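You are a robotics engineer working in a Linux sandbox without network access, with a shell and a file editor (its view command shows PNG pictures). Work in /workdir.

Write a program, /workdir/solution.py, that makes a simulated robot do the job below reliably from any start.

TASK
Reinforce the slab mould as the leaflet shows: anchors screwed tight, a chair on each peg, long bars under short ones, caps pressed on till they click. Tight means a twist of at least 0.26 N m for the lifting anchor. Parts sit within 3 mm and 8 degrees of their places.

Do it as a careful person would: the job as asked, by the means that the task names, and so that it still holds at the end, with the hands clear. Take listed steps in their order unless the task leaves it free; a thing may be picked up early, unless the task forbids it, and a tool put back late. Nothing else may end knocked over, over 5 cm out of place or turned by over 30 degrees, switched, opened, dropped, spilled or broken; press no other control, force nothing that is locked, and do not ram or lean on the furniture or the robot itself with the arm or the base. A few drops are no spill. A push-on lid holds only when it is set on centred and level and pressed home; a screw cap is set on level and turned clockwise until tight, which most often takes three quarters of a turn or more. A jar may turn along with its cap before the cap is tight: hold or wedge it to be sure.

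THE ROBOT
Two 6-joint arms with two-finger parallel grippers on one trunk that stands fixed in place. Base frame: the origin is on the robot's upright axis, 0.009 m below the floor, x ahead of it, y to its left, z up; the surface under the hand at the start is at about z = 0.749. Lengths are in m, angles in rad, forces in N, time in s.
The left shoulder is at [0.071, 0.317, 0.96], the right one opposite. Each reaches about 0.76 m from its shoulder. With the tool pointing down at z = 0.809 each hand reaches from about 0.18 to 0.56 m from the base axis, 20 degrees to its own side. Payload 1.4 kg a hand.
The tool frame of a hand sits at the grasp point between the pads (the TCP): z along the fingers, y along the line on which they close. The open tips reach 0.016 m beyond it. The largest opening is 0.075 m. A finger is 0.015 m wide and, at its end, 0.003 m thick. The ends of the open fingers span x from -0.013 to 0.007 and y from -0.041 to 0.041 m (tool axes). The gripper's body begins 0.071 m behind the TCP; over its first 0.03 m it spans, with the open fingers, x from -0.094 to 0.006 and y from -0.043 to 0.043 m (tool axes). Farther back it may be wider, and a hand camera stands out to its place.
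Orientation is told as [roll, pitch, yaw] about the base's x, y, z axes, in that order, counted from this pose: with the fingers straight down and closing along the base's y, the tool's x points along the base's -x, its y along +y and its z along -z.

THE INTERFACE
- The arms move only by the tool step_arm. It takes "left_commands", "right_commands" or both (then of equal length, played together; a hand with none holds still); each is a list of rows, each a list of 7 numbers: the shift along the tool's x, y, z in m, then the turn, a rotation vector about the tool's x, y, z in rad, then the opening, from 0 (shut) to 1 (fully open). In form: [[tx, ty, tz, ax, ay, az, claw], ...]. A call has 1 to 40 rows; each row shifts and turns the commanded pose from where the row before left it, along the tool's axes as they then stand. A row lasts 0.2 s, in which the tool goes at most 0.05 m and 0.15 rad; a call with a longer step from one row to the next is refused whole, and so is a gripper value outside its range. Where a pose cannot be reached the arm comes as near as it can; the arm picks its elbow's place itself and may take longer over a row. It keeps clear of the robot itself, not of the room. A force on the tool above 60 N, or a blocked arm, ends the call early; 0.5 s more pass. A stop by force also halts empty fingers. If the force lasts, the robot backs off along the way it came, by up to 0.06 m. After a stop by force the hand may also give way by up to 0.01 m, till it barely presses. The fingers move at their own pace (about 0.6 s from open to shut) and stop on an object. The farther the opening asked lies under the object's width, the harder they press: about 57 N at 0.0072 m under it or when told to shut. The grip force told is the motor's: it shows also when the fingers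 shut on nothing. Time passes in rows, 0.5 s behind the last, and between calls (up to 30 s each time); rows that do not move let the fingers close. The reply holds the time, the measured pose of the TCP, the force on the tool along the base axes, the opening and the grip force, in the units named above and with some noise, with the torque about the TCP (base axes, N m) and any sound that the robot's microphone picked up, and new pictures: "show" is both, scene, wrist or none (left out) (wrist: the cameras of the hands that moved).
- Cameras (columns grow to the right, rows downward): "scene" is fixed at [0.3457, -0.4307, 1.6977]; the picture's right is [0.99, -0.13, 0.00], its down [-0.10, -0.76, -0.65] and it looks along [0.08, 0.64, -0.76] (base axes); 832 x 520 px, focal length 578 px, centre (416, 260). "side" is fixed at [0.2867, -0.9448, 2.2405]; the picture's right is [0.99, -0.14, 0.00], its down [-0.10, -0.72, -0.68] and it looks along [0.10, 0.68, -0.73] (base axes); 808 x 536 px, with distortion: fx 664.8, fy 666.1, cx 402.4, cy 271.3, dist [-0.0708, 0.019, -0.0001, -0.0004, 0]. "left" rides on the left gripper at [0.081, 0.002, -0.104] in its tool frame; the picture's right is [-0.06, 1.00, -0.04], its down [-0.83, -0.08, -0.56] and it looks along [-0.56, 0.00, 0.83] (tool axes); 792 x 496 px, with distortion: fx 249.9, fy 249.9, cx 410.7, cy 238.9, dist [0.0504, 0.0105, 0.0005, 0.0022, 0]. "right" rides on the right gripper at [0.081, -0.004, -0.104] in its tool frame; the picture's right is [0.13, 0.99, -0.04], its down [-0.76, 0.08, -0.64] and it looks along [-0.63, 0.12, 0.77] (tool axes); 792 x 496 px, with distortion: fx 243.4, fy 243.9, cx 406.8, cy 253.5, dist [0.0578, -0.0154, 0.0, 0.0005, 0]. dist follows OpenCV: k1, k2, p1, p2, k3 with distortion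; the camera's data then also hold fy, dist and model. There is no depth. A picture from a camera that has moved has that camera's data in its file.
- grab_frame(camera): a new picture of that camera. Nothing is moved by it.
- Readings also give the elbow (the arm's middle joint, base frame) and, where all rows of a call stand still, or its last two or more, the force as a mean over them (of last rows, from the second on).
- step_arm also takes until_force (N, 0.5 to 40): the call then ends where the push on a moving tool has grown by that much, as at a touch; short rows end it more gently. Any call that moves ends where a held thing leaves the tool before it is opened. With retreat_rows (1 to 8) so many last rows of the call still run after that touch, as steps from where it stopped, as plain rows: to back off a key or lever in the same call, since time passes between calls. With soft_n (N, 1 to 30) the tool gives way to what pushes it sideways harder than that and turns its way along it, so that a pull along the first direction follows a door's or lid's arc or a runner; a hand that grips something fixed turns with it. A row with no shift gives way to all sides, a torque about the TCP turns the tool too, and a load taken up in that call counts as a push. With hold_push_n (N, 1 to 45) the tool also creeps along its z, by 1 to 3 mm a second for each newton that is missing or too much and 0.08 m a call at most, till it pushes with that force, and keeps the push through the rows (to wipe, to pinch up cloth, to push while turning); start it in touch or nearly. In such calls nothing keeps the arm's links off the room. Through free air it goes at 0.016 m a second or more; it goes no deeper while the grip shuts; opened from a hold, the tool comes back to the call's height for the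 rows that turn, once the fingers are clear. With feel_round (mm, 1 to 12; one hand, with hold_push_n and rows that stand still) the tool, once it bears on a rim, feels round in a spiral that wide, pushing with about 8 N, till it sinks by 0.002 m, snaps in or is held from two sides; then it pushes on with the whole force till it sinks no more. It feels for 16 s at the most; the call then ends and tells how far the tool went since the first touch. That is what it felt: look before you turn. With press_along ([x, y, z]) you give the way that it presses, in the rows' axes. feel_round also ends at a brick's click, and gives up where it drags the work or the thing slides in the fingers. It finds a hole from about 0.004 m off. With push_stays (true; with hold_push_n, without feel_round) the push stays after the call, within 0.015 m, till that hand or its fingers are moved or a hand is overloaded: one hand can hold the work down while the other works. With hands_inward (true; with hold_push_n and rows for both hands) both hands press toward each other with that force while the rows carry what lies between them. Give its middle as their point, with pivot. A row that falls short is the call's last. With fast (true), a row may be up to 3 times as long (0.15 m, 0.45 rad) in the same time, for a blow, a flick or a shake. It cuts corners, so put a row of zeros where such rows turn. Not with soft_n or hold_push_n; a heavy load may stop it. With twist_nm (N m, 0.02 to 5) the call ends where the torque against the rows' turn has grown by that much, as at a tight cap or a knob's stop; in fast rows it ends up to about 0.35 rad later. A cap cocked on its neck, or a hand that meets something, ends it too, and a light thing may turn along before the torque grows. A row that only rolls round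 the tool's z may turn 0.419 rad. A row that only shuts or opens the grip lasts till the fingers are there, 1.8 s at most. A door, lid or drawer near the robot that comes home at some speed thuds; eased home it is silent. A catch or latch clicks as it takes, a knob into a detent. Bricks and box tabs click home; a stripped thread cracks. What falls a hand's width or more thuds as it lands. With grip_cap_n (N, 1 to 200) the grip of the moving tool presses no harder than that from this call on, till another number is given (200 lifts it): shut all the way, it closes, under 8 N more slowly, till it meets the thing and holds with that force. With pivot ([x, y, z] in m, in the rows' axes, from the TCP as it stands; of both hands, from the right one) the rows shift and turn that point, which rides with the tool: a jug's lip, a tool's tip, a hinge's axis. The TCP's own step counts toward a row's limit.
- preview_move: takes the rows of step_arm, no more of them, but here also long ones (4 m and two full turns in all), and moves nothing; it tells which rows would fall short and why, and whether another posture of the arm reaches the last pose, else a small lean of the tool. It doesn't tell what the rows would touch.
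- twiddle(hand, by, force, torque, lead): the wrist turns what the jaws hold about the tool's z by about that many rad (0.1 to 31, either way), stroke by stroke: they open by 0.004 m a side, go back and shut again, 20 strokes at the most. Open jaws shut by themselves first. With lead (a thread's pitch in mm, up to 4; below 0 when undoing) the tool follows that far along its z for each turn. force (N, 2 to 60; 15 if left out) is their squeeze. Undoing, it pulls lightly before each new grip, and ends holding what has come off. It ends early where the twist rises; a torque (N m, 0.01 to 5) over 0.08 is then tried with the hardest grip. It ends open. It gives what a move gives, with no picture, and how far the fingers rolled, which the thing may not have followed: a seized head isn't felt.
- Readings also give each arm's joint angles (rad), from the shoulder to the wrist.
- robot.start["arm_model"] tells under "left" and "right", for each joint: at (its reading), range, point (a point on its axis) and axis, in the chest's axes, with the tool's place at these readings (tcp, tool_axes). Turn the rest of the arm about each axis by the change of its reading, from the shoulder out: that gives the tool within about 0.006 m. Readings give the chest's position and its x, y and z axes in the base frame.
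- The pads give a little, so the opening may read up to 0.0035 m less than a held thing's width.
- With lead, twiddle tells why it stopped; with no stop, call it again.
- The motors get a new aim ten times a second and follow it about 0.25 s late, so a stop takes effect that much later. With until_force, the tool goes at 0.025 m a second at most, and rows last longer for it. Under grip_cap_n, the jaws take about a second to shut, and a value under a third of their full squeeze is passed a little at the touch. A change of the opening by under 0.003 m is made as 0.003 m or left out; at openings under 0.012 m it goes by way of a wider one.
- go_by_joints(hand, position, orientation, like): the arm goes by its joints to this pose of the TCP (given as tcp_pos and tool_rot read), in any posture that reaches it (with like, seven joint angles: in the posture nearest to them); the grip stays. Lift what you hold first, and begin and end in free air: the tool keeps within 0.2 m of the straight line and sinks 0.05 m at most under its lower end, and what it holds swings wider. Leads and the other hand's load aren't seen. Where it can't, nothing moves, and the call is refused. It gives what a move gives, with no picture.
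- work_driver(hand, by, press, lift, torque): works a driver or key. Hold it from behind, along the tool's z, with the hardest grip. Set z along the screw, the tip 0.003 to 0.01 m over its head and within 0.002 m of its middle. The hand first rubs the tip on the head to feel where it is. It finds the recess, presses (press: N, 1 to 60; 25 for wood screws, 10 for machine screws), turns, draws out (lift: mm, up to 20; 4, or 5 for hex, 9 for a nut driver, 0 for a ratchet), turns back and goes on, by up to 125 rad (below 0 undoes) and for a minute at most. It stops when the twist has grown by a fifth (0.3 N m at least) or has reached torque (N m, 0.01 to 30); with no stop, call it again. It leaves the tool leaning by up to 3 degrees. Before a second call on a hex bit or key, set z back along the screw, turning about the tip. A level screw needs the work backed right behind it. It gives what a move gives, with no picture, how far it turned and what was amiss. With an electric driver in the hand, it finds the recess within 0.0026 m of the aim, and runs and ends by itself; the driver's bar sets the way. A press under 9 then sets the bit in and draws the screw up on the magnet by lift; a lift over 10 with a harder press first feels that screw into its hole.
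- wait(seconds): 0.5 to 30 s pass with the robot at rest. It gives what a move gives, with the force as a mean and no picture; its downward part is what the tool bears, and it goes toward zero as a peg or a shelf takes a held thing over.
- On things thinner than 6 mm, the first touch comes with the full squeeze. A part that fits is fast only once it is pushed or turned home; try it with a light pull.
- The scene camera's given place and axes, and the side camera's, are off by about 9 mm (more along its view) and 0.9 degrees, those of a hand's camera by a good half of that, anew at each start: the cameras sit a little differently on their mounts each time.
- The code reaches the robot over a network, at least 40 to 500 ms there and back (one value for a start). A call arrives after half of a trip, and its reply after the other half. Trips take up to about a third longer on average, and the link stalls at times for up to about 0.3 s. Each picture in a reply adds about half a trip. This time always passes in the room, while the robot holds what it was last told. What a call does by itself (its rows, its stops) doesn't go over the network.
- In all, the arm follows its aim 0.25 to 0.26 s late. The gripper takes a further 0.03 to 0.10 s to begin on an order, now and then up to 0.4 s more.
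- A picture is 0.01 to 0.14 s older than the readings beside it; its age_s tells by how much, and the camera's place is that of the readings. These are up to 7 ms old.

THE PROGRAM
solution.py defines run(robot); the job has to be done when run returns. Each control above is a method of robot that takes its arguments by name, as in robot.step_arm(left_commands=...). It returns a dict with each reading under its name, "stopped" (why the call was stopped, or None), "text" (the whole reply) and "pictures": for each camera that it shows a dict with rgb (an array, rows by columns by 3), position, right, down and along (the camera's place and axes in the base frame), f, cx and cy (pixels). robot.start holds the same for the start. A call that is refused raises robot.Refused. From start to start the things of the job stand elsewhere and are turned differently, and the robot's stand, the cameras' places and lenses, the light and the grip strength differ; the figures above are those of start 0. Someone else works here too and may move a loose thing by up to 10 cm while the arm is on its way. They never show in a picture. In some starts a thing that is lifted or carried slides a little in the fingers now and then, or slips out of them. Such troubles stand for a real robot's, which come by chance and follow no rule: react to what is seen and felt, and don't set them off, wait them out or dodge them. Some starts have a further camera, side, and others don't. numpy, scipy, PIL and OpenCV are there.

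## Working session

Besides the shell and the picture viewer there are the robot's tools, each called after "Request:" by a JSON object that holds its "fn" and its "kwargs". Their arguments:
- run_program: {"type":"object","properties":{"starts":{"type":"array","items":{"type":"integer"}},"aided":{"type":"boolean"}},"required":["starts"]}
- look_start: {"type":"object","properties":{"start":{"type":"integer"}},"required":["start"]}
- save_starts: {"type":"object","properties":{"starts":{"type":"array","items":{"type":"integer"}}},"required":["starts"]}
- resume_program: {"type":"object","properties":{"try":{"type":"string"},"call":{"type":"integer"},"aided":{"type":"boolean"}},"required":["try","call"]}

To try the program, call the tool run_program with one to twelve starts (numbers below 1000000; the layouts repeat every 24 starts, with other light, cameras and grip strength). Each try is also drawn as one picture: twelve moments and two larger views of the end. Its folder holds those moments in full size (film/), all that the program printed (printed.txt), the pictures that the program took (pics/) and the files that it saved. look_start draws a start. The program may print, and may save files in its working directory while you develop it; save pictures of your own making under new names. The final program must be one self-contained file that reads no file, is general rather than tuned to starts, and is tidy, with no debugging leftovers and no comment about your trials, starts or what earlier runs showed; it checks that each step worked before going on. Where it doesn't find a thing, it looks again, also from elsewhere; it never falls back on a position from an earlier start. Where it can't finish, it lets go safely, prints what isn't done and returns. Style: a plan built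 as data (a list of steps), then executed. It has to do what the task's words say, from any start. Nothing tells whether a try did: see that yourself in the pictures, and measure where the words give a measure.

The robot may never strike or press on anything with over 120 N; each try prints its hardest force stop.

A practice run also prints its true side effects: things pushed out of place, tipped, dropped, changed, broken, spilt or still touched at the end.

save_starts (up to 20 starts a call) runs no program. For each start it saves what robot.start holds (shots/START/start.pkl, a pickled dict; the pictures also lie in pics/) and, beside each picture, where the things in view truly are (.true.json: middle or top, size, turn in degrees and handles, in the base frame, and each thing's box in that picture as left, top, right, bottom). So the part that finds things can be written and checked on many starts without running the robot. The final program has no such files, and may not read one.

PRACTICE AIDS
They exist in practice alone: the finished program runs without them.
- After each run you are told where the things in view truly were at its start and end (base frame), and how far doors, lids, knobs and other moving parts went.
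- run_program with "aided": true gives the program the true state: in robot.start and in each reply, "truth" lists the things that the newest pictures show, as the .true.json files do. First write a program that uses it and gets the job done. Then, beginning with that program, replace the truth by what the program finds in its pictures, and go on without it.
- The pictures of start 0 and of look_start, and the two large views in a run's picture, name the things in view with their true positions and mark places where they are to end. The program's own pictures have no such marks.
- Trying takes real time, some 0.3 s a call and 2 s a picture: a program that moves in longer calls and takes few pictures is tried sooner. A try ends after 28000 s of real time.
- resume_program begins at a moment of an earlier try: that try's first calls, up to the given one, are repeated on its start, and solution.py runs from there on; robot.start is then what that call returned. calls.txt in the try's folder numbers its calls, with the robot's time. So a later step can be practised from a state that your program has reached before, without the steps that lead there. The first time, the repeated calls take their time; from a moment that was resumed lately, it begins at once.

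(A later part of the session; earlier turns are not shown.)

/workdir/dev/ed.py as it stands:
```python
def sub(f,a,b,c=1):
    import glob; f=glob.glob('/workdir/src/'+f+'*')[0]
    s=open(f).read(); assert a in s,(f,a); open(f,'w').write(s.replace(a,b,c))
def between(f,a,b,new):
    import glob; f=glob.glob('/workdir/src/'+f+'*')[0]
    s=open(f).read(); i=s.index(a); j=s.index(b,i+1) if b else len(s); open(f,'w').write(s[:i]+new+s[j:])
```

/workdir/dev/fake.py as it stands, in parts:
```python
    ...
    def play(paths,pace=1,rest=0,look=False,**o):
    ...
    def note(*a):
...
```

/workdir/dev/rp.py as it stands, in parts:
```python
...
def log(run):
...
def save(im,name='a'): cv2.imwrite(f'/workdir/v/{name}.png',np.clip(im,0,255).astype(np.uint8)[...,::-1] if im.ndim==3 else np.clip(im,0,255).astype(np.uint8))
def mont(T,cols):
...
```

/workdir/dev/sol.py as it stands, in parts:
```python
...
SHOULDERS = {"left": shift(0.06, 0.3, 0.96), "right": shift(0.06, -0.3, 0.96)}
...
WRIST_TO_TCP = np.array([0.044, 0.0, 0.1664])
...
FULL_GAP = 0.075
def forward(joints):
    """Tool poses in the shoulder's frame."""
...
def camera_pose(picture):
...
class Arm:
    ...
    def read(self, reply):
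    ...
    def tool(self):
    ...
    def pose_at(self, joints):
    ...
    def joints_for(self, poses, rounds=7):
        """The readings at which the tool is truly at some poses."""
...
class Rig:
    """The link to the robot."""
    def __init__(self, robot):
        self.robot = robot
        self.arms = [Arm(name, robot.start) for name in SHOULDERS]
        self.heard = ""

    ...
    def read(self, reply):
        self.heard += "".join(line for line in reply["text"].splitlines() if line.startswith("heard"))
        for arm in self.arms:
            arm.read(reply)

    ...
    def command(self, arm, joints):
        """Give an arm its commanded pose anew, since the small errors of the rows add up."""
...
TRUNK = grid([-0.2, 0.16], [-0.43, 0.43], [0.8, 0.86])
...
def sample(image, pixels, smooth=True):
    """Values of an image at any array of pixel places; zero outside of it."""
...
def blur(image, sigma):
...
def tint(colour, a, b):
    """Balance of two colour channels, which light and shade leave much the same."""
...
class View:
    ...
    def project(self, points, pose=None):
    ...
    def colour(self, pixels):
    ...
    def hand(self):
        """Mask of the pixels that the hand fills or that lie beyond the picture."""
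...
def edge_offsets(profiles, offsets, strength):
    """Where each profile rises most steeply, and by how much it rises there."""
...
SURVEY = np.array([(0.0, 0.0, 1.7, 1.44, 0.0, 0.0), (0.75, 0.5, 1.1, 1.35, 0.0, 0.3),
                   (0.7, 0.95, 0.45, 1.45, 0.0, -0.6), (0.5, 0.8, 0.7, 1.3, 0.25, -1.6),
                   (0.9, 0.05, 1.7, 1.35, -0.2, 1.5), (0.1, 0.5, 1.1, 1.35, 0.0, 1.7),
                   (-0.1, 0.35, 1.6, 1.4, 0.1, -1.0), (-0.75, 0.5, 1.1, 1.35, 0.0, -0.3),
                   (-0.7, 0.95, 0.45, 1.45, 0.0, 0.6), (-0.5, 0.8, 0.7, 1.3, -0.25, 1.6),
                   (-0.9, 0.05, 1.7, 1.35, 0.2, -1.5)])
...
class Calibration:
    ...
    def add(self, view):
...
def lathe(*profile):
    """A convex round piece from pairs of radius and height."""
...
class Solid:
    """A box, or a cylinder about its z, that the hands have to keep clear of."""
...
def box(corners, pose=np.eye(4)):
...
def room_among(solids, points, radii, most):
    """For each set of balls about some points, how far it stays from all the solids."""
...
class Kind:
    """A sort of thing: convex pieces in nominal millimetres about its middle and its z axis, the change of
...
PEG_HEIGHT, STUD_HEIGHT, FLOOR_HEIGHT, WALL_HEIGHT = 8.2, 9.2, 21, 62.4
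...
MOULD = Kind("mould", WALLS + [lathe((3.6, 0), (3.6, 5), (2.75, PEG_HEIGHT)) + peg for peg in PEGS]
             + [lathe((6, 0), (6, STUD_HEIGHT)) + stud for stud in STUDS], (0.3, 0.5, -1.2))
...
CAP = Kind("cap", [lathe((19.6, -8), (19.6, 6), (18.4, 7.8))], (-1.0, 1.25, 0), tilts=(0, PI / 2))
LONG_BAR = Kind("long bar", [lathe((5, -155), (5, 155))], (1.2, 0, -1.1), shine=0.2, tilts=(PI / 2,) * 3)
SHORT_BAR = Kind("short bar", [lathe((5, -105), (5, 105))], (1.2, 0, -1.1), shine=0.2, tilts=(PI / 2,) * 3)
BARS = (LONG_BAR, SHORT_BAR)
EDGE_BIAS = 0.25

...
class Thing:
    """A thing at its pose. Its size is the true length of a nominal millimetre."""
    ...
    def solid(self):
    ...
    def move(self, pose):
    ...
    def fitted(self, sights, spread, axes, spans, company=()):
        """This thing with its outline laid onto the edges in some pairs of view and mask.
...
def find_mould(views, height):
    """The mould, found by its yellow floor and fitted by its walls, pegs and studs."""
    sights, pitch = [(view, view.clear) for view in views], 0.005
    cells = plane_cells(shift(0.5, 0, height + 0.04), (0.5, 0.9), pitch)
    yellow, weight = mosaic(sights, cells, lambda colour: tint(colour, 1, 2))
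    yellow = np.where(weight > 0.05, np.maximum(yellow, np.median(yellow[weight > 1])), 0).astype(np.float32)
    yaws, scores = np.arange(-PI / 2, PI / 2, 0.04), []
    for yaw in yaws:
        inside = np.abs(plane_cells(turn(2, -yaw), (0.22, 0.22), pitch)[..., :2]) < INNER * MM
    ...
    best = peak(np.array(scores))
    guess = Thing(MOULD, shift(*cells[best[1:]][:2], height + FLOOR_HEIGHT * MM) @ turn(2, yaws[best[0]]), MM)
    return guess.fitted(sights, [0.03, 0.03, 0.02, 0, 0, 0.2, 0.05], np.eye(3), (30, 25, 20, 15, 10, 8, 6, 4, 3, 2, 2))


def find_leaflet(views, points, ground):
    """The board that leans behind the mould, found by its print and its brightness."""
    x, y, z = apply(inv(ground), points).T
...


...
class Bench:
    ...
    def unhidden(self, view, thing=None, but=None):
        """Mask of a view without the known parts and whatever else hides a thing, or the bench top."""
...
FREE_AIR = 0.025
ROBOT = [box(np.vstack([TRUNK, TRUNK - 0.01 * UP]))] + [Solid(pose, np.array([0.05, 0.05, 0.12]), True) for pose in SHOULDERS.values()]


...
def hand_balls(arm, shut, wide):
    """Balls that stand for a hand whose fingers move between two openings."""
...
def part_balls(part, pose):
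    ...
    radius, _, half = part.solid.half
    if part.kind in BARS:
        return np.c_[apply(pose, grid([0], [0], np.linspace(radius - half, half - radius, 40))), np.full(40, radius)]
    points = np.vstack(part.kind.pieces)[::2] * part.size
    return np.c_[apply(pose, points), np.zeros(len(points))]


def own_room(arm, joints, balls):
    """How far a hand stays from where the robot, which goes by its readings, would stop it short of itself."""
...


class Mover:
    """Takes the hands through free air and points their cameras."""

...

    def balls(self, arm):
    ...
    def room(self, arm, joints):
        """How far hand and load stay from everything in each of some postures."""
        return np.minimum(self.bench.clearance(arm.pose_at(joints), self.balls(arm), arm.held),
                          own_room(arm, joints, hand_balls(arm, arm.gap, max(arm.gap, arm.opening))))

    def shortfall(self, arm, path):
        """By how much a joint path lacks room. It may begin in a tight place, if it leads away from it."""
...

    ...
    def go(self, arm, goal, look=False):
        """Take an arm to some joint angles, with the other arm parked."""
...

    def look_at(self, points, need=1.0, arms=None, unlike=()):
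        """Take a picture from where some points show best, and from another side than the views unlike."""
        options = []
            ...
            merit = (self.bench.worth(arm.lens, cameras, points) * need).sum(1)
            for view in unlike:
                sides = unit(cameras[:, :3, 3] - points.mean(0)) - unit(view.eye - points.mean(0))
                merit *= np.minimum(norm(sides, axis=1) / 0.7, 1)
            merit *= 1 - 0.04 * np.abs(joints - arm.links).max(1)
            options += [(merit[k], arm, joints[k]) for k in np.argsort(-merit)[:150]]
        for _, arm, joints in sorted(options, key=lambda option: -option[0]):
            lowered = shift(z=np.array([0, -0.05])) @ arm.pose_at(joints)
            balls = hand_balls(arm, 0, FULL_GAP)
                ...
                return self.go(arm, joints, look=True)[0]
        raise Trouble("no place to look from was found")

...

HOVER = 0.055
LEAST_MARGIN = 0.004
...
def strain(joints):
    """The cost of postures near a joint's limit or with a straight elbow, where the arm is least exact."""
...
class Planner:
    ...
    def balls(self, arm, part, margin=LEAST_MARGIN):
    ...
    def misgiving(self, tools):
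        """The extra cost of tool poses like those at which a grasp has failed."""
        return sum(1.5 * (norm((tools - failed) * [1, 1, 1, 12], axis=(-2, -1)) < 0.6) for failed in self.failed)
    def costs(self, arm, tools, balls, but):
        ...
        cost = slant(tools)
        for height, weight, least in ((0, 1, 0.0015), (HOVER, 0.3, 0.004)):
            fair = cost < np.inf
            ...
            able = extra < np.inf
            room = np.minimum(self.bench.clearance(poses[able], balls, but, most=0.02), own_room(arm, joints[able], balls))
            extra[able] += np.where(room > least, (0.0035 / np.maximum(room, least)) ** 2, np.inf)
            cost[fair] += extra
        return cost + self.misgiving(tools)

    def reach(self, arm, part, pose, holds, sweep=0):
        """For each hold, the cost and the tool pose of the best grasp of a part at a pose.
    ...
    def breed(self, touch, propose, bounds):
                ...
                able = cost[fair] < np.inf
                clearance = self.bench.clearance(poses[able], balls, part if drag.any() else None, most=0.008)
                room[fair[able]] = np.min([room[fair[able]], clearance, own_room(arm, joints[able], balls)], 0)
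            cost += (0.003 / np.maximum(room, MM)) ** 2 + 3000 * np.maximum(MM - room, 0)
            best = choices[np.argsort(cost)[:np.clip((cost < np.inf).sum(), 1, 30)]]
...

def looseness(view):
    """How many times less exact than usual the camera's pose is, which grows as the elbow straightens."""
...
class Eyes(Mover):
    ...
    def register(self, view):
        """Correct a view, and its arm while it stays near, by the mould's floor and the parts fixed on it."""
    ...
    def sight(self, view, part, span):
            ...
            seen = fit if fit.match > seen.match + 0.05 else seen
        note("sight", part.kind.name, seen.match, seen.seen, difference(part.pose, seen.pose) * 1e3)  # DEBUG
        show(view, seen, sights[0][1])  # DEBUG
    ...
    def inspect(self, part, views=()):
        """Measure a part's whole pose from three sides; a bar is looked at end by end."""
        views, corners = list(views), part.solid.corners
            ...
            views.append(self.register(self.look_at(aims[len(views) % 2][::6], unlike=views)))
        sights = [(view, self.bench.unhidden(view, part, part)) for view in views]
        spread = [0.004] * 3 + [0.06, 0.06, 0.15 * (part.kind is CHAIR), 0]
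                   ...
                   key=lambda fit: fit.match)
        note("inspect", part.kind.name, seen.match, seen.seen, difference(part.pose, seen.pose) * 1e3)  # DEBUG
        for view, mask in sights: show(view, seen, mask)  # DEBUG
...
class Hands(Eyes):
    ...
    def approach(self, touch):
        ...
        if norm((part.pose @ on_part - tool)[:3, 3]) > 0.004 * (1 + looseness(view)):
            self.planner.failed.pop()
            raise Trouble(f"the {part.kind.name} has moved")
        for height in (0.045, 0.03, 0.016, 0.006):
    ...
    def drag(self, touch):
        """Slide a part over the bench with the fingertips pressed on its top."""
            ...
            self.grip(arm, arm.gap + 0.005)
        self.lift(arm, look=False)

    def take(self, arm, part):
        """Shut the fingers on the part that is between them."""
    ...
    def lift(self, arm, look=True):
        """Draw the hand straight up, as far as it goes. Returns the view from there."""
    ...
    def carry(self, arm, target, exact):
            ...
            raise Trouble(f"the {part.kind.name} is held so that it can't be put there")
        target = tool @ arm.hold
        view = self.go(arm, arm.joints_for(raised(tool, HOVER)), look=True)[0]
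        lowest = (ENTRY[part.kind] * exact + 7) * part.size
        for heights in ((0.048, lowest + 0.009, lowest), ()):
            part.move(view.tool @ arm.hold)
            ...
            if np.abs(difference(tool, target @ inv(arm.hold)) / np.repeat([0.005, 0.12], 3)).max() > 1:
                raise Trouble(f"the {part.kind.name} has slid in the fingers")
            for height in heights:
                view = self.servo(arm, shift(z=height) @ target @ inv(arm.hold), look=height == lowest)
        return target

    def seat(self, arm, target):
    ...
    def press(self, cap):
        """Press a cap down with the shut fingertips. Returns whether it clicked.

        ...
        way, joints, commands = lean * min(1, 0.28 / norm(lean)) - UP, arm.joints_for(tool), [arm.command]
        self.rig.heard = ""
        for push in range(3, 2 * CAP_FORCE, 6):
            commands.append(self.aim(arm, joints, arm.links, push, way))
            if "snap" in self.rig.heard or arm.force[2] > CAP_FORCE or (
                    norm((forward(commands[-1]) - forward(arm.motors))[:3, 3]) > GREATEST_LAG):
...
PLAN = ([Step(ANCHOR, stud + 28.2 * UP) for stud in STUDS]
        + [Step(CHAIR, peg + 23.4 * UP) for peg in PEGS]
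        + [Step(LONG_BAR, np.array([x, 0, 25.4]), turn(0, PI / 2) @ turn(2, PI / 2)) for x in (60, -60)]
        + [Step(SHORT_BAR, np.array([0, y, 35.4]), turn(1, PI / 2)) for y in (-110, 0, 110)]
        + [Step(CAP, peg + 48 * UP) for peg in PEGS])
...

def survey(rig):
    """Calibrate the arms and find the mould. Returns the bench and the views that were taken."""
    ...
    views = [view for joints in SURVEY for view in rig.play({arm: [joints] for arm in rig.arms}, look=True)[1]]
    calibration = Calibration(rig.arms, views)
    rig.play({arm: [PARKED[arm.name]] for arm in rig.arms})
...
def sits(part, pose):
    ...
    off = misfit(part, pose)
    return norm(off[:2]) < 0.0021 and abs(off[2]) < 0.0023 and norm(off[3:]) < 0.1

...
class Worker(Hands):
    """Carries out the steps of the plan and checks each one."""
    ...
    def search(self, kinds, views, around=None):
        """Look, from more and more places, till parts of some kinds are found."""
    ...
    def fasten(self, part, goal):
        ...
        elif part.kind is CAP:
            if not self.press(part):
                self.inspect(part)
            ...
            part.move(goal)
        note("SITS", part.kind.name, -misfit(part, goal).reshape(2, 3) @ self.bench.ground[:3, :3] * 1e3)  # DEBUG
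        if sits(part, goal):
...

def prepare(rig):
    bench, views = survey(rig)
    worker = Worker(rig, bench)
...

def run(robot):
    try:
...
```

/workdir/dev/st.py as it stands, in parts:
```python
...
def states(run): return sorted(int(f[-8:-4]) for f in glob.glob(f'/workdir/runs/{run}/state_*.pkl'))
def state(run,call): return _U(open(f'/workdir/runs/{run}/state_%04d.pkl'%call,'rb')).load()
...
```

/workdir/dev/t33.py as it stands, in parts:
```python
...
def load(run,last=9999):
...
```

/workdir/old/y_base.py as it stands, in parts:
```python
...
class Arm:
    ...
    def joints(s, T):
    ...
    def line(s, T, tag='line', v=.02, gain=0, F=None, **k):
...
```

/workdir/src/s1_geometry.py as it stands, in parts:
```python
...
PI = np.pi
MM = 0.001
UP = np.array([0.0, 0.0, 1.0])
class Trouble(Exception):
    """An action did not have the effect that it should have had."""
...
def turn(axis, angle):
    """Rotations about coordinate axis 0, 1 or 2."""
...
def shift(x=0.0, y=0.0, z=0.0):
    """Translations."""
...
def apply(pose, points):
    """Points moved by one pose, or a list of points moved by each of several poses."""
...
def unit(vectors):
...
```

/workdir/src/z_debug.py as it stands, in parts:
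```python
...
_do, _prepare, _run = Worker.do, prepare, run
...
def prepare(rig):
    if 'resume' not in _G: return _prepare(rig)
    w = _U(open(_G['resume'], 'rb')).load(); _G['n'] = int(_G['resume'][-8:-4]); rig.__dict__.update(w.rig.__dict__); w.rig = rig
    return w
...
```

```bash
cd /workdir; grep -E "^(1[89][0-9]|20[0-9]|21[0-9]|22[0-9]) " runs/036_start313/notes.txt | cut -c1-150; cd dev; python3 lg.py 036_start313 188 197; cd ..; grep -E "^(1[45][0-9]|16[0-9]|17[0-9]) " runs/036_start316/notes.txt | grep -v servo | cut -c1-150
```

```text
181 register 0.00 0 [0 0 0 0 0 0]
181 sight anchor 0.74 216 [-0.4 -1.2 -0.0 -0.0 0.0 19.4]
182 servo 0.00 [-2.0 -0.5 -1.6 -5.3 0.6 -4.3] [-5.1 0.0 1.5]
183 servo 0.00 [-1.1 -0.3 -0.9 -6.1 3.4 -3.3] [-2.8 -0.3 1.6]
184 servo 0.00 [1.7 0.5 2.2 -1.8 -7.1 1.1] [0.2 0.3 1.5]
185 servo 0.00 [-0.8 0.4 -0.9 1.7 -0.8 1.8] [-4.9 0.4 0.9]
186 servo 0.00 [-0.4 0.5 -1.1 0.6 6.2 1.9] [-4.3 -1.5 1.5]
187 take 25.28
188 hold 26.20 0.88 104 [0.8 -0.1 -0.4 -1.5 -2.3 -1.3]
190 register 0.80 82 [0.09 0.282 0.395 0.453 -0.011 -0.12]
190 hold 26.20 0.80 108 [0.2 -0.0 -0.3 -0.7 2.2 -0.6]
191 servo 0.00 [-0.7 -1.4 -0.2 -0.6 8.3 -11.2] [0.7 0.4 0.2]
192 servo 0.00 [2.4 3.5 4.3 21.4 -9.9 0.2] [0.8 -0.3 1.2]
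193 TEXT step_arm the right forearm leant on something, up to 9 N
193 servo 0.00 [4.5 8.4 8.3 34.4 -17.4 2.4] [-0.9 -2.9 2.9]
193 register 0.00 0 [0 0 0 0 0 0]
193 hold 26.20 0.88 107 [-1.7 0.1 0.8 12.6 -4.8 11.1]
194 TEXT step_arm the right forearm leant on something, up to 22 N
194 servo 1 [6.5 14.2 11.4 58.8 -28.6 2.3] [-1.7 -3.0 5.0]
195 TEXT go_by_joints the right forearm leant on something, up to 11 N
196 TEXT step_arm the right forearm leant on something, up to 4 N
197 LEG left 1.19 True [0.309 -0.093 0.772] [0.398 0.309 0.793]
201 register 0.75 145 [-0.003 0.541 0.427 0.293 0.005 -0.117]
201 sight anchor 0.18 137 [-6.1 11.9 0.0 0.0 0.0 -0.0]
205 register 0.00 0 [0 0 0 0 0 0]
209 register 0.81 94 [0.613 0.533 0.108 -0.262 -0.339 -0.392]
213 register 0.72 111 [0.586 0.437 0.439 0.087 -0.151 -0.891]
213 inspect anchor 0.04 403 [-0.6 0.8 0.7 -12.4 0.5 -0.0]
213 TROUBLE the anchor is not where it was
221 search [] [('anchor', 0.72), ('anchor', 0.61), ('anchor', 0.48)]
221 LEG left 1.22 True [0.318 -0.074 0.772] [0.398 0.309 0.793]
224 register 0.84 164 [0.232 0.85 0.31 -0.556 0.854 -0.465]
224 sight anchor 0.88 99 [0.495 -0.422 0.033 -0 -0 -0]
225 servo 0.00 [1.0 -0.7 0.2 -3.0 -0.5 -2.1] [1.7 -1.1 1.0]
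226 servo 0.00 [1.0 -0.7 1.0 -4.5 -1.7 -2.1] [4.1 -4.4 1.1]
227 servo 0.00 [0.7 -0.1 1.7 -2.0 -0.8 1.1] [0.4 -0.6 0.8]
228 servo 0.00 [0.2 0.6 -0.3 1.4 1.9 1.1] [2.7 -2.2 1.8]
229 servo 0.00 [0.2 0.6 -0.2 1.4 1.9 1.3] [-0.4 0.6 1.6]
188 step r 7 cl0.0 t609.8 [ 555.4 -130.4  805.6] [ 0.096 -0.752  1.072] F [0.2, -0.2, -3.5] gap 0.0262 57.1 [ 0.19  0.86  1.4   0.42  0.95 -0.77]
189 go_b r 1 cl0.0 t611.0 [ 555.4 -130.4  805.6] [ 0.096 -0.752  1.072] F [-1.1, 0.1, -3.3] gap 0.0262 56.6 [ 0.19  0.86  1.4   0.42  0.95 -0.77]
190 step r 29 cl0.0 t617.8 [310.2 -95.3 826.1] [0.061 0.693 2.161] F [0.4, 0.6, 0.2] gap 0.0262 56.6 [ 1.06  0.78  1.7   1.09  2.14 -0.95]
191 step r 1 cl0.0 t619.2 [310.1 -99.6 820.3] [0.084 0.722 2.189] F [0.7, 0.4, 0.2] gap 0.0262 57.0 [ 1.07  0.8   1.71  1.08  2.16 -0.95]
192 step r 2 cl0.0 t620.4 [312.9 -94.6 792.8] [0.047 0.714 2.176] F [0.8, -0.3, 1.2] gap 0.0262 56.9 [ 1.07  0.86  1.72  0.98  2.17 -0.96]
193 step r 3 cl0.0 t621.8 [315.  -89.5 787.7] [0.026 0.705 2.163] F [-0.9, -2.9, 2.9] gap 0.0262 56.9 [ 1.07  0.88  1.7   0.96  2.17 -0.96]
194 step r 1 cl0.0 t623.2 [318.3 -85.4 783. ] [0.021 0.696 2.155] F [-1.7, -3.0, 5.0] gap 0.0262 57.5 [ 1.07  0.9   1.67  0.96  2.16 -0.96]
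195 go_b r 1 cl0.0 t624.2 [317.9 -83.5 783.2] [0.018 0.691 2.155] F [0.1, 0.9, -0.3] gap 0.0262 57.6 [ 1.07  0.9   1.68  0.96  2.16 -0.96]
196 step r 3 cl43.4 t625.7 [317.7 -83.3 782.7] [0.016 0.69  2.154] F [0.2, -1.3, 2.8] gap 0.0432 0.0 [ 1.07  0.9   1.67  0.96  2.16 -0.96]
197 step r 5 cl43.4 t627.6 [316.7 -87.  831.1] [0.024 0.691 2.159] F [-0.6, -1.4, -2.4] gap 0.0432 0.0 [ 1.07  0.77  1.68  1.08  2.16 -0.96]
140 twist 2.64 [-0.05 -0.61 0.01]
141 twist 2.65 [0.18 -0.46 0.4]
142 twist 2.66 [-0.07 0.25 0.89]
142 stroke 32 2.66 [-0.07 0.25 0.89] [6.7 -0.2 0.1] [0.12 0.587 -0.303] True
145 register 0.88 516 [0.207 -0.454 -0.042 -0.897 0.396 0.587]
147 register 0.70 490 [-0.077 -0.653 -0.436 -0.447 0.569 -0.122]
149 register 0.77 456 [-0.35 0.152 -0.962 0.158 1.4 0.797]
149 inspect anchor 0.83 466 [-0.1 -0.1 -1.0 5.3 -0.4 0.0]
149 SITS anchor [0.0 -0.1 -1.0 4.7 2.5 -0.0]
149 STEP 1 anchor at 0, 55 mm cpu 81.84
149 LEG right 4.85 False [0.256 -0.229 0.764] [0.272 -0.458 0.777]
151 register 0.71 153 [0.454 0.592 0.171 0.42 0.724 0.795]
151 sight anchor 0.86 138 [0.7 -1.7 0.0 0.0 0.0 -1.0]
157 take 33.88
158 TEXT step_arm stopped in row 6 (right hand): the held thing left the tool; the commanded pose is now the measured one
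160 TROUBLE the anchor is not where it was
166 search [] [('anchor', 0.23), ('anchor', 0.19), ('anchor', 0.15)]
166 LEG right 5.07 False [0.252 -0.227 0.764] [0.221 -0.411 0.777]
169 register 0.70 137 [0.217 0.123 0.247 0.395 0.653 0.196]
169 sight anchor 0.85 139 [0.7 -1.7 0.0 0.0 0.0 -1.4]
175 take 33.88
176 hold 36.00 0.82 74 [-0.5 0.2 -0.5 -3.3 -1.3 -6.1]
178 register 0.72 352 [-0.37 0.436 -0.156 0.148 0.927 0.836]
178 hold 36.00 0.67 101 [0.2 -0.1 0.4 -0.7 16.6 -1.6]
```

```bash
cd /workdir; ls runs/036_start313/film; cd dev; python3 - <<'E'
from rp import *
r=pickle.load(open('/workdir/shots/0/start.pkl','rb'))
for j in r['arm_model']['right']['joints'] if isinstance(r['arm_model']['right'],dict) and 'joints' in r['arm_model']['right'] else [r['arm_model']['right']]: print(j)
T=[]
for f in sorted(glob.glob('/workdir/runs/036_start313/film/*'))[3:9]:
    im=cv2.imread(f)[...,::-1]; T.append(im)
print(T[0].shape); save(mont([cv2.resize(t,None,fx=.8,fy=.8) for t in T],2))
E
```

```text
00_0s.png
01_75s.png
02_116s.png
03_218s.png
04_384s.png
05_602s.png
06_838s.png
07_1151s.png
08_1423s.png
09_1760s.png
10_2069s.png
11_2476s.png
{'at': [-0.00471, 0.46618, 0.0, 1.63363, 1.05313, 1.57813, -0.00611], 'range': [[-2.58309, 3.01942], [-1.53589, 2.05949], [0.0, 0.0], [0.03491, 3.05433], [-1.53589, 1.53589], [0.03491, 3.10669], [-2.05949, 2.05949]], 'point': [[0.06, -0.3, -0.0409], [0.08, -0.3001, 0.0], [0.08, -0.3001, 0.0], [0.1987, -0.3006, 0.2358], [0.4404, -0.3018, 0.164], [0.4791, -0.302, 0.0895], [0.4392, -0.3021, 0.0547]], 'axis': [[0.0, 0.0, 1.0], [0.0048, 1.0, 0.0], [0.0, 0.0, 0.0], [0.0048, 1.0, 0.0], [0.0048, 1.0, 0.0], [-0.9999, 0.0048, 0.0114], [-0.0115, -0.0072, -0.9999]], 'slides': [False, False, False, False, False, False, False], 'tcp': [0.3937, -0.3031, -0.0758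], 'tool_axes': [[-0.9999, -0.0013, 0.0115], [-0.0014, 1.0, -0.0072], [-0.0115, -0.0072, -0.9999]]}
(400, 640, 3)
```

View /workdir/v/a.png

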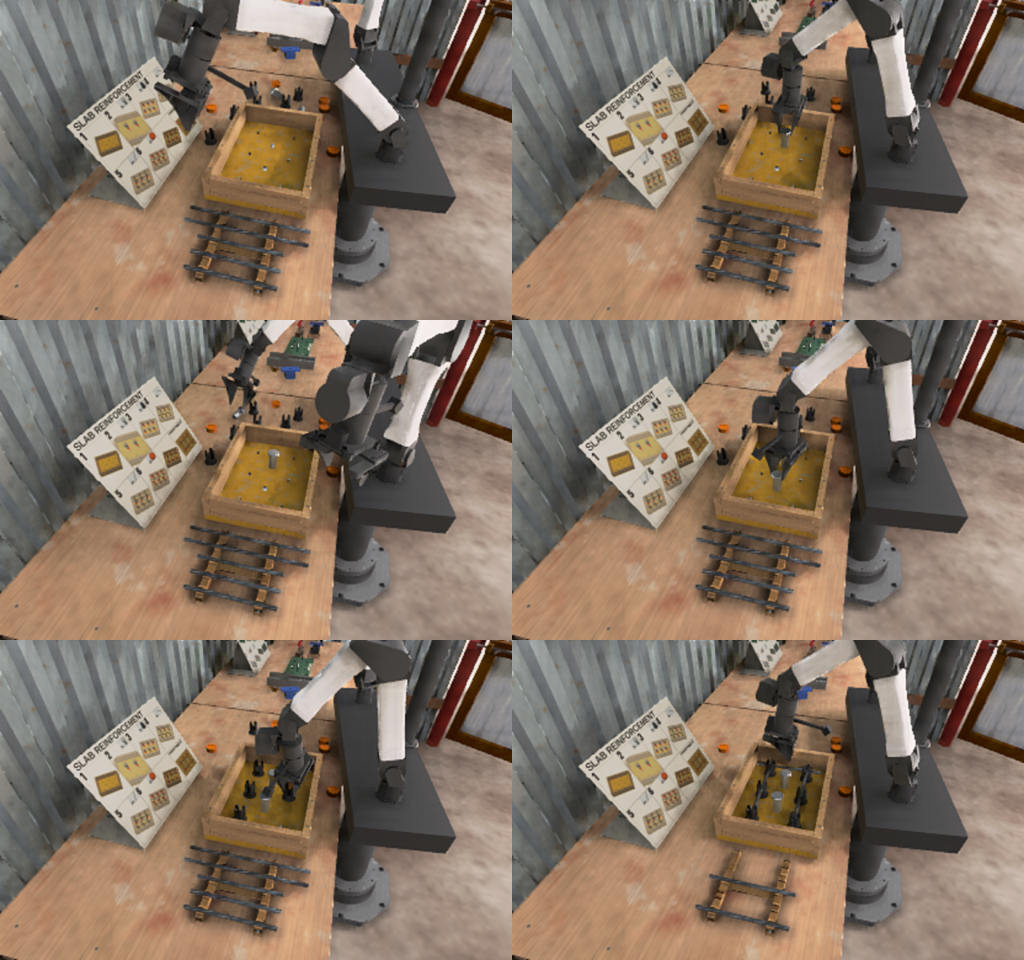

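```bash
cd /workdir/dev; python3 - <<'E'
from rp import *
T=[]
for n in (0,3,7,12):
  r=pickle.load(open(f'/workdir/shots/{n}/start.pkl','rb')); rig=Rig(type('R',(),{'start':r}))
  for cam in ('scene',):
    p=r['pictures'][cam]; P=camera_pose(p)
    for a in rig.arms:
        W=SHOULDERS[a.name]@forward(a.motors)@shift(*-WRIST_TO_TCP)@turn(2,-a.motors[5])
        def pr(x):
            l=apply(inv(P),apply(W,x)); return l[:2]/l[2]*p['f']+[p['cx'],p['cy']],p['f']/l[2]
        c,s=pr([0,0,0.03]); k=330/(.4*s)
        im=cv2.warpAffine(np.asarray(p['rgb']),np.array([[k,0,165-k*c[0]],[0,k,165-k*c[1]]]),(330,330),flags=cv2.INTER_CUBIC); im=(255*(im/255.)**.55).astype(np.uint8)
        for b in ([-.075,0,0,.042],[0,0,0,.002],[*WRIST_TO_TCP,.002]):
            u,s=pr(b[:3]); cv2.circle(im,tuple(((u-c)*k+165).astype(int).tolist()),int(b[3]*s*k),(0,255,255),1)
        T.append(im)
save(mont(T,4))
E
```

```text
(no output)
```

View /workdir/v/a.png

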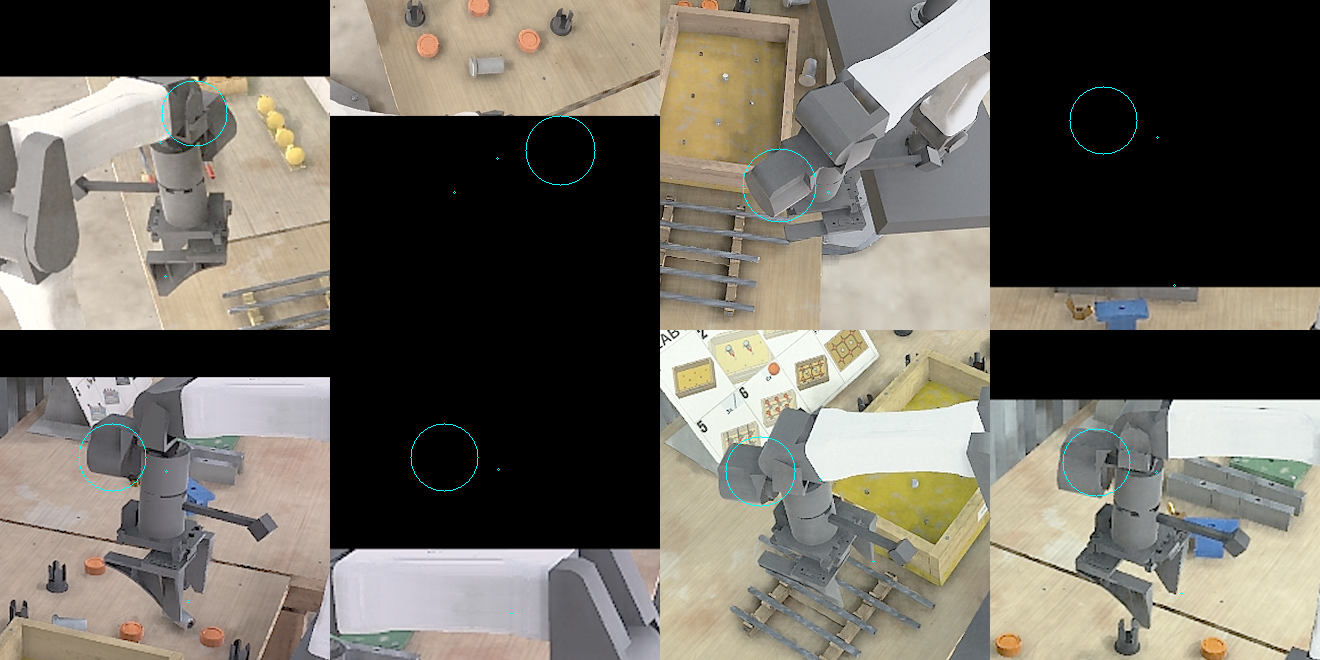

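```bash
cd /workdir/dev; python3 - <<'E'
from ed import *
# wrist motor
between('s7','def own_room(','class Mover','''def arm_room(bench, arm, joints, tools, hand):
    """How far the motor that stands out from the wrist stays from everything, in each of some postures, and
    the hand from where the robot, which goes by its readings, would stop it short of itself."""
    wrists = tools @ shift(*-WRIST_TO_TCP) @ turn(2, -joints[:, 5])
    points = apply(SHOULDERS[arm.name] @ forward(joints), hand[:, :3])
    return np.minimum(bench.clearance(wrists, WRIST_MOTOR), 2 * (room_among(ROBOT, points, hand[:, 3], 0.03) - 0.009))


''')
sub('s7','''ROBOT = [box(np.vstack([TRUNK, TRUNK - 0.01 * UP]))] + [Solid(pose, np.array([0.05, 0.05, 0.12]), True) for pose in SHOULDERS.values()]
''','''ROBOT = [box(np.vstack([TRUNK, TRUNK - 0.01 * UP])),
         *(Solid(pose, np.array([0.05, 0.05, 0.12]), True) for pose in SHOULDERS.values())]
WRIST_MOTOR = np.array([[-0.078, 0, 0, 0.047]])
''')
between('s7','        return np.minimum(self.bench.clearance(arm.pose_at(joints), self.balls(arm), arm.held),','    def shortfall','''        tools, hand = arm.pose_at(joints), hand_balls(arm, arm.gap, max(arm.gap, arm.opening))
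        return np.minimum(self.bench.clearance(tools, self.balls(arm), arm.held),
                          arm_room(self.bench, arm, joints, tools, hand))

''')
between('s7','            lowered = shift(z=np.array([0, -0.05]))','        raise Trouble("no place to look','''            tool, hand = arm.pose_at(joints[None]), hand_balls(arm, 0, FULL_GAP)
            height = (apply(tool, hand[:, :3])[..., 2] - hand[:, 3]).min() - self.bench.height
            room = min(self.bench.clearance(tool, hand), arm_room(self.bench, arm, joints[None], tool, hand))
            if min(room, height - 0.05) > FREE_AIR:
                arm.opening = FULL_GAP
                return self.go(arm, joints, look=True)[0]
''')
sub('s8a','''            room = np.minimum(self.bench.clearance(poses[able], balls, but, most=0.02), own_room(arm, joints[able], balls))
''','''            room = np.minimum(self.bench.clearance(poses[able], balls, but, most=0.02),
                              arm_room(self.bench, arm, joints[able], poses[able], balls))
''')
sub('s8a','''                clearance = self.bench.clearance(poses[able], balls, part if drag.any() else None, most=0.008)
                room[fair[able]] = np.min([room[fair[able]], clearance, own_room(arm, joints[able], balls)], 0)
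''','''                fair, poses, joints = fair[able], poses[able], joints[able]
                clearance = self.bench.clearance(poses, balls, part if drag.any() else None, most=0.008)
                room[fair] = np.min([room[fair], clearance, arm_room(self.bench, arm, joints, poses, balls)], 0)
''')
sub('s8a','''            cost[fair] += extra
        return cost + self.misgiving(tools)''','''            cost[fair] += extra
        fair = cost < np.inf
        cost[fair] += 0.1 * strain(arm.joints_for(shift(z=OVERHEAD) @ tools[fair], rounds=2))
        return cost + self.misgiving(tools)''')
sub('s8a','((0, 1, 0.0015), (HOVER, 0.3, 0.004))','((0, 1, 0.0015), (HOVER, 0.2, 0.004))')
sub('s8a','HOVER = 0.055','HOVER, OVERHEAD = 0.055, 0.048')
sub('s8a','"""The extra cost of tool poses like those at which a grasp has failed."""','"""The extra cost of tool poses like those at which something has failed."""')
sub('s8b','((0.048, lowest + 0.009, lowest), ())','((OVERHEAD - 0.002, lowest + 0.008, lowest), ())')
sub('s8b','''        target = tool @ arm.hold
        view =''','''        target = tool @ arm.hold
        self.planner.failed.append(tool)
        view =''')
sub('s8b','''                raise Trouble(f"the {part.kind.name} has slid''','''                self.planner.failed.pop()
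                raise Trouble(f"the {part.kind.name} has slid''')
sub('s8b','''look=height == lowest)
''','''look=height == lowest)
        self.planner.failed.pop()
''')
# mould
between('s6','    yellow = np.where(weight > 0.05','    yaws, scores = np.arange(-PI','''    yellow = blur(np.where(weight > 0.05, np.maximum(yellow, np.median(yellow[weight > 1])), 0), 4)
''')
between('s6','    guess = Thing(MOULD','def find_leaflet','''    mould = Thing(MOULD, shift(*cells[best[1:]][:2], height + FLOOR_HEIGHT * MM) @ turn(2, yaws[best[0]]), MM)
    for finest in (15, 8, 2):
        mould = mould.fitted(sights, [0.03, 0.03, 0.02, 0, 0, 0.2, 0.05], np.eye(3), np.geomspace(30, finest, 11))
    return mould


''')
# snap heard while seating
sub('s8b','''        self.rig.heard = ""
        for push''','''        for push''')
sub('s8b','''"""Press a cap down with the shut fingertips. Returns whether it clicked.''','''"""Press a cap down with the shut fingertips, harder and harder till it clicks.''')
sub('s8b','''        self.lift(arm, look=False)
        return "snap" in self.rig.heard
''','''        self.lift(arm, look=False)
''')
sub('s8b','if "snap" in self.rig.heard or','if self.rig.clicked or')
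sub('s2','self.heard = ""','self.clicked = False')
sub('s2','''self.heard += "".join(line for line in reply["text"].splitlines() if line.startswith("heard"))''','''self.clicked |= any(line.startswith("heard") and "snap" in line for line in reply["text"].splitlines())''')
between('s9','            if not self.press(part):','        note("SITS"','''            if not self.rig.clicked:
                self.press(part)
            if not self.rig.clicked:
                self.inspect(part)
                raise Trouble("the cap has not clicked")
            self.rig.clicked = False
            part.move(goal)
''')
# bar ends
sub('s8b','''def looseness(view):''','''def ends_met(bar, sights):
    """A bar slid along its axis till its ends lie where its grey gives way to the background.

    The more obliquely an end is seen, the shorter it looks and the less it counts.
    """
    radius, _, half = bar.solid.half
    offsets, slide, total = np.arange(-48, 49) / 4 * MM, np.zeros(3), 0.05
    for (view, mask), way in itertools.product(sights, (bar.axis, -bar.axis)):
        towards = unit(view.eye - bar.middle - half * way)
        slope, side = towards @ way, unit(np.cross(way, towards))
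        rim = bar.middle + half * way + np.sign(slope) * radius * np.cross(way, side)
        pixels = view.project(rim + np.outer(np.arange(-2, 3) * MM, side)[:, None] + np.outer(offsets, way))
        if sample(mask, pixels[:, 20:-20], False).all() and -0.75 < slope < 0.45:
            (miss,), (rise,) = edge_offsets(tint(view.colour(pixels).mean(0), 0, 2)[None], offsets, np.positive)
            weight = (rise > 0.025) / (0.4 + 2 * abs(slope)) ** 2
            note("end", np.sign(way.sum()), slope, rise, (miss + 0.003 * max(-slope, 2 * slope)) * 1e3 * np.sign(way.sum()))  # DEBUG
            slide, total = slide + weight * (miss + 0.003 * max(-slope, 2 * slope)) * way, total + weight
    return replace(bar, pose=shift(*slide / total) @ bar.pose)


def looseness(view):''')
sub('s8b','''        note("sight", part''','''        if part.kind in BARS:
            seen = ends_met(seen, sights)
        note("sight", part''')
sub('s8b','''        note("inspect", part''','''        if part.kind in BARS:
            seen = ends_met(seen, sights)
        note("inspect", part''')
between('s8b','''        """Measure a part's whole pose from three sides''','''        sights = [(view, self.bench.unhidden(view, part, part)) for view in views]''','''        """Measure a part's whole pose from three sides; a bar is looked at squarely, end by end."""
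        views, corners = list(views), part.solid.corners
        for end in np.split(corners, 2) if part.kind in BARS else []:
            views.append(self.register(self.look_at(end[::6], across=part.axis)))
        while len(views) < 3:
            views.append(self.register(self.look_at(corners[::6], unlike=views)))
''')
sub('s7','''arms=None, unlike=()):
        """Take a picture from where some points show best, and from another side than the views unlike."""''','''arms=None, unlike=(), across=np.zeros(3)):
        """Take a picture from where some points show best: unlike some earlier views, and across some direction."""''')
sub('s7','''            for view in unlike:
                sides = unit(cameras[:, :3, 3] - points.mean(0)) - unit(view.eye - points.mean(0))
                merit *= np.minimum(norm(sides, axis=1) / 0.7, 1)
            merit *= 1 - 0.04 * np.abs(joints - arm.links).max(1)''','''            sides = unit(cameras[:, :3, 3] - points.mean(0))
            for view in unlike:
                merit *= np.minimum(norm(sides - unit(view.eye - points.mean(0)), axis=1) / 0.7, 1)
            merit *= (1 - 0.04 * np.abs(joints - arm.links).max(1)) / (1 + (4 * sides @ across) ** 2)''')
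sub('s5','''LONG_BAR = Kind("long bar", [lathe((5, -155), (5, 155))], (1.2, 0, -1.1), shine=0.2, tilts=(PI / 2,) * 3)
SHORT_BAR = Kind("short bar", [lathe((5, -105), (5, 105))], (1.2, 0, -1.1), shine=0.2, tilts=(PI / 2,) * 3)
BARS = (LONG_BAR, SHORT_BAR)
''','''LONG_BAR, SHORT_BAR = BARS = [
    Kind(name, [lathe((3, -half), (5, 2 - half), (5, half - 2), (3, half))], (1.2, 0, -1.1), 0.2, (PI / 2,) * 3)
    for name, half in (("long bar", 155), ("short bar", 105))]
''')
sub('s9','return norm(off[:2]) < 0.0021 and','return norm(off[:2]) < 0.002 and')
# look again
between('s9','def survey(rig):','    calibration = Calibration','''def survey(rig, postures):
    """Calibrate the arms and find the mould. Returns the bench and the views that were taken."""
    for arm in rig.arms:
        rig.command(arm, arm.motors)
        arm.opening = FULL_GAP
    views = [view for joints in postures for view in rig.play({arm: [joints] for arm in rig.arms}, look=True)[1]]
''')
between('s9','def prepare(rig):','def run(','''def prepare(rig, swings=(0, 0.15, -0.15)):
    """Find the bench and its parts. If that fails, look again with the arms swung aside."""
    try:
        bench, views = survey(rig, SURVEY + swings[0] * np.eye(6)[0])
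    except Trouble:
        if len(swings) == 1:
            raise
        return prepare(rig, swings[1:])
    worker = Worker(rig, bench)
    worker.search([step.kind for step in PLAN], list(views))
    return worker


''')
sub('z_',"def prepare(rig):\n    if 'resume' not in _G: return _prepare(rig)","def prepare(rig, *a):\n    if 'resume' not in _G: return _prepare(rig, *a)")
sub('z_',"rig.__dict__.update(w.rig.__dict__); w.rig = rig","rig.__dict__.update(w.rig.__dict__); w.rig = rig; rig.clicked = False")
E
cd ..; grep -n "across\b\|across(" src/*.py | cut -c1-140; grep -n "heard\|own_room" src/*.py dev/fake.py; ./build.sh; cd dev; cat > t57.py <<'E'
from st import *
run='036_start313'; S=states(run); w=state(run,max(s for s in S if s<190)); a=w.rig.arms[1]; w.rig.clicked=False
for i,(n,k,r) in enumerate(log(run)):
    if 190<=i<=197: w.rig.read(r); print(i,w.bench.clearance(a.tool[None]@shift(*-WRIST_TO_TCP)@turn(2,-a.links[5]),WRIST_MOTOR))
    if i>197: break
for n in (312,313,314,315,316,317,318,319,321,322):
    o=[]
    for k,pose,size,goal,sights in pickle.load(open('/tmp/bars%s.pkl'%n,'rb')):
        N=[]; sol.note=lambda *a:N.append('%+d c%.2f r%.2f m%.1f'%a[1:])
        bar=Thing(LONG_BAR if k<2 else SHORT_BAR,pose,size)
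        f=bar.fitted(sights,[0.004]*3+[.06,.06,0,0],bar.pose[:3,:3],np.geomspace(12,1.5,7)); g=ends_met(f,sights)
        al=lambda f:(f.middle-goal[:3,3])@goal[:3,2]*np.sign(goal[:3,2].sum())*1e3
        if n in (312,315,322): print(n,k,'%.1f %.1f'%(al(f),al(g)),N)
E
python3 t57.py
```

```text
src/s3_view.py:142:def across(pixels, normals, span):
src/s4_calibration.py:49:        offsets, pixels = across(lens.project(points, mount), normals, span)
src/s5_things.py:161:        offsets, places = across(pixels, normals, reach)
src/s7_moving.py:127:    def look_at(self, points, need=1.0, arms=None, unlike=(), across=np.zeros(3)):
src/s7_moving.py:128:        """Take a picture from where some points show best: unlike some earlier views, and across some direction."""
src/s7_moving.py:141:            merit *= (1 - 0.04 * np.abs(joints - arm.links).max(1)) / (1 + (4 * sides @ across) ** 2)
src/s8a_planning.py:15:    The pads close across the part's axis, which passes them at some depth beyond the TCP. The pitch
src/s8a_planning.py:158:        """Some places where a bar would lie across the mould's walls, even if it rolled a little."""
src/s8b_hands.py:95:            views.append(self.register(self.look_at(end[::6], across=part.axis)))
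src/s2_arms.py:172:        self.clicked |= any(line.startswith("heard") and "snap" in line for line in reply["text"].splitlines())
src/s8b_hands.py:367:        note("press", self.rig.heard, arm.force, norm((forward(arm.command) - forward(arm.motors))[:3, 3]))  # DEBUG
dev/fake.py:23:                    elif S.get('shut') and any(p.kind is CAP and p.solid.distance(apply(a.tool,[0,0,.016]))<0 for p in b.parts): rig.heard+='snap'
190 [0.0198]
191 [0.008]
192 [-0.0151]
193 [-0.0169]
194 [-0.0169]
195 [-0.016]
196 [-0.016]
197 [0.0287]
312 0 0.5 -0.7 ['-1 c0.09 r0.45 m-0.8', '+1 c0.14 r0.40 m-1.7']
312 1 -1.0 -3.8 ['+1 c-0.23 r0.44 m-3.1', '-1 c-0.15 r0.76 m-2.7']
312 2 2.3 2.2 ['-1 c0.22 r0.41 m-0.3', '-1 c-0.74 r0.39 m-1.2', '+1 c0.00 r0.41 m0.0']
312 3 1.7 1.2 ['-1 c0.21 r0.49 m-1.0', '+1 c-0.19 r0.43 m-0.2']
312 4 -0.5 0.7 ['-1 c0.12 r0.50 m0.6', '+1 c0.16 r0.45 m2.0']
315 0 1.6 1.7 ['-1 c0.23 r0.39 m0.9', '+1 c0.12 r0.48 m-0.3']
315 1 3.0 2.8 ['-1 c0.26 r0.35 m-0.1', '+1 c-0.27 r0.40 m-0.4']
315 2 2.4 2.2 ['-1 c0.25 r0.39 m-0.8', '+1 c0.02 r0.42 m-0.1']
315 3 1.2 1.0 ['-1 c0.29 r0.33 m-1.0', '+1 c-0.24 r0.35 m0.5']
315 4 0.4 0.4 ['+1 c-0.22 r0.57 m0.1', '-1 c0.09 r0.32 m-0.1']
322 0 -1.1 -1.3 ['-1 c-0.03 r0.55 m-0.1', '+1 c0.29 r0.34 m-1.0']
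322 1 -2.1 -2.5 ['-1 c0.19 r0.41 m-0.6', '+1 c0.08 r0.58 m-0.3']
322 2 2.7 3.3 ['+1 c0.11 r0.39 m1.4', '-1 c0.34 r0.38 m-1.6']
322 3 0.1 -0.3 ['-1 c0.05 r0.56 m-0.8', '+1 c-0.11 r0.51 m-0.2', '+1 c-0.72 r0.14 m-1.8', '-1 c0.02 r0.33 m-0.1']
322 4 -0.0 -0.8 ['+1 c-0.18 r0.45 m-0.2', '+1 c-0.75 r0.10 m-1.8', '-1 c-0.05 r0.63 m-0.9']
```

```bash
cd /workdir; python3 - <<'E'
import json,glob,collections
C=collections.defaultdict(set)
for f in glob.glob('shots/*/pics/*.true.json'):
    for t in json.load(open(f))['things']:
        if 'chair' in t['name'] or 'anchor' in t['name']: C[t['name'],round(t.get('tilt',-1)/10)*10].add(int(f.split('/')[1]))
for k in sorted(C): print(k,sorted(C[k]))
E
cat dev/fake.py | head -50
```

```text
('bar chair', 0) [0, 1, 2, 3, 4, 5, 6, 7, 8, 9, 10, 11, 12, 13, 14, 15, 16, 17, 18, 19, 20, 21, 22, 23, 24, 25, 28, 42, 48, 66, 100018]
('chair cap', 0) [0, 1, 2, 3, 4, 5, 6, 7, 8, 9, 10, 11, 12, 13, 14, 15, 16, 17, 18, 19, 20, 21, 22, 23, 24, 25, 28, 42, 48, 66, 100018]
# kinematic dry run of the whole job on a surveyed scene; perception and physics are stubbed
from rp import *
import copy, traceback
def dry(n, verbose=False, first=0):
    rig,b,views,truth=scene(n); S=dict(calls=0,looks=0,turn=0,out=[],worst=(1,''))
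    for p in b.parts:
        if p.kind in BARS: p.move(shift(z=max(0,b.height+5*b.size-p.middle[2]))@p.pose)
    for a in rig.arms: a.held=None; a.drift=np.eye(4); a.torque=np.zeros(3); a.force=np.zeros(3); a.command=a.motors=a.links=PARKED[a.name].copy(); a.lens.hand
    def play(paths,pace=1,rest=0,look=False,**o):
        S['calls']+=1; V=[]
        for a,path in paths.items():
            assert np.isfinite(np.array(path)).all() and len(path), path
            a.rows_along(path,pace); before=a.tool
            a.motors=a.links=np.array(path[-1],float); a.gap=a.opening; a.torque=np.zeros(3)
            if 'twist_nm' in o:
                S['turn']+=(heading(before[:3,1])-heading(a.tool[:3,1]))%(2*PI)
                if S['turn']>23: a.torque=np.array([0,0,.6]); S['turn']=0
            if a.opening<.003:
                if a.held: a.gap=WIDTHS[a.held.kind][0]*b.size
                else:
                    near=[p for p in b.parts if p.solid.distance(apply(a.tool,grid([-.015,-.007,0,.004],[0],[0,.007,.0125]))).min()<0.0 and not S.get('shut')]
                    if near: a.gap=WIDTHS[min(near,key=lambda p:norm(p.middle-a.tool[:3,3])*(p.kind not in BARS)).kind][0]*b.size
                    elif S.get('shut') and any(p.kind is CAP and p.solid.distance(apply(a.tool,[0,0,.016]))<0 for p in b.parts): rig.heard+='snap'
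            S['shut']=a.opening<.003
            room=b.clearance(a.tool[None],hand_balls(a,a.gap,a.gap),a.held or w.chosen)[0]
            if room<S['worst'][0]: S['worst']=(round(float(room),4),' '.join([(a.held or w.chosen).kind.name]+[f.name for f in traceback.extract_stack()[-5:-2]]))
            if look:
                S['looks']+=1; v=copy.copy(a.lens); v.joints=a.links; v.place(np.zeros(6)); V.append(v)
        return None,V
    rig.play=play; rig.command=lambda a,j: setattr(a,'command',j)
    Thing.fitted=lambda s,*a,**k: replace(s,match=.9,seen=300)
    Bench.unhidden=lambda *a,**k: 1; Eyes.register=lambda s,v: v; Hands.aim=lambda s,a,j,*r,**k: j
    def note(*a):
        if verbose and a[0] not in ('servo','sight','hold','take','inspect','seat','stroke','SITS','press','SNAPPED'): print(*a)
        if a[0]=='TROUBLE': S['out'].append('<%s>'%a[1])
        if a[0]=='LEG': S['out'].append(a[1][0]+'%.0f'%a[2] if a[2]<99 else '')
        if a[0] in('ODD','PUSH','ASIDE','AWAY'): S['out'].append(a[0]+'%.1f'%a[1])
    ro=Mover.roomiest
    def roomiest(s,arm,paths):
        try: return ro(s,arm,paths)
        except Trouble:
            if verbose: print('NOWAY',[(f.name,f.lineno) for f in traceback.extract_stack()[-5:-1]],len(paths),min([s.shortfall(arm,p) for p in paths],default=0),paths and paths[0][0],arm.links)
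            pickle.dump((arm.name,paths,[(p.kind.name,p.pose) for p in b.parts],arm.held and b.parts.index(arm.held),arm.hold,arm.gap,arm.opening),open(f'/tmp/noway{n}.pkl','wb')); raise
    Mover.roomiest=roomiest
    sol.note=note; w=Worker(rig,b); t=time.time(); last=None
    for step in PLAN:
        S['out'].append(' '+(step.kind.name[:2].upper()+' ')*(step.kind is not last)); last=step.kind; k=len(S['out'])
        try:
            if step.kind.name[:2].upper() not in os.environ.get('ONLY','ANCHLOSHCA'): raise Trouble()
            w.do(step)
```

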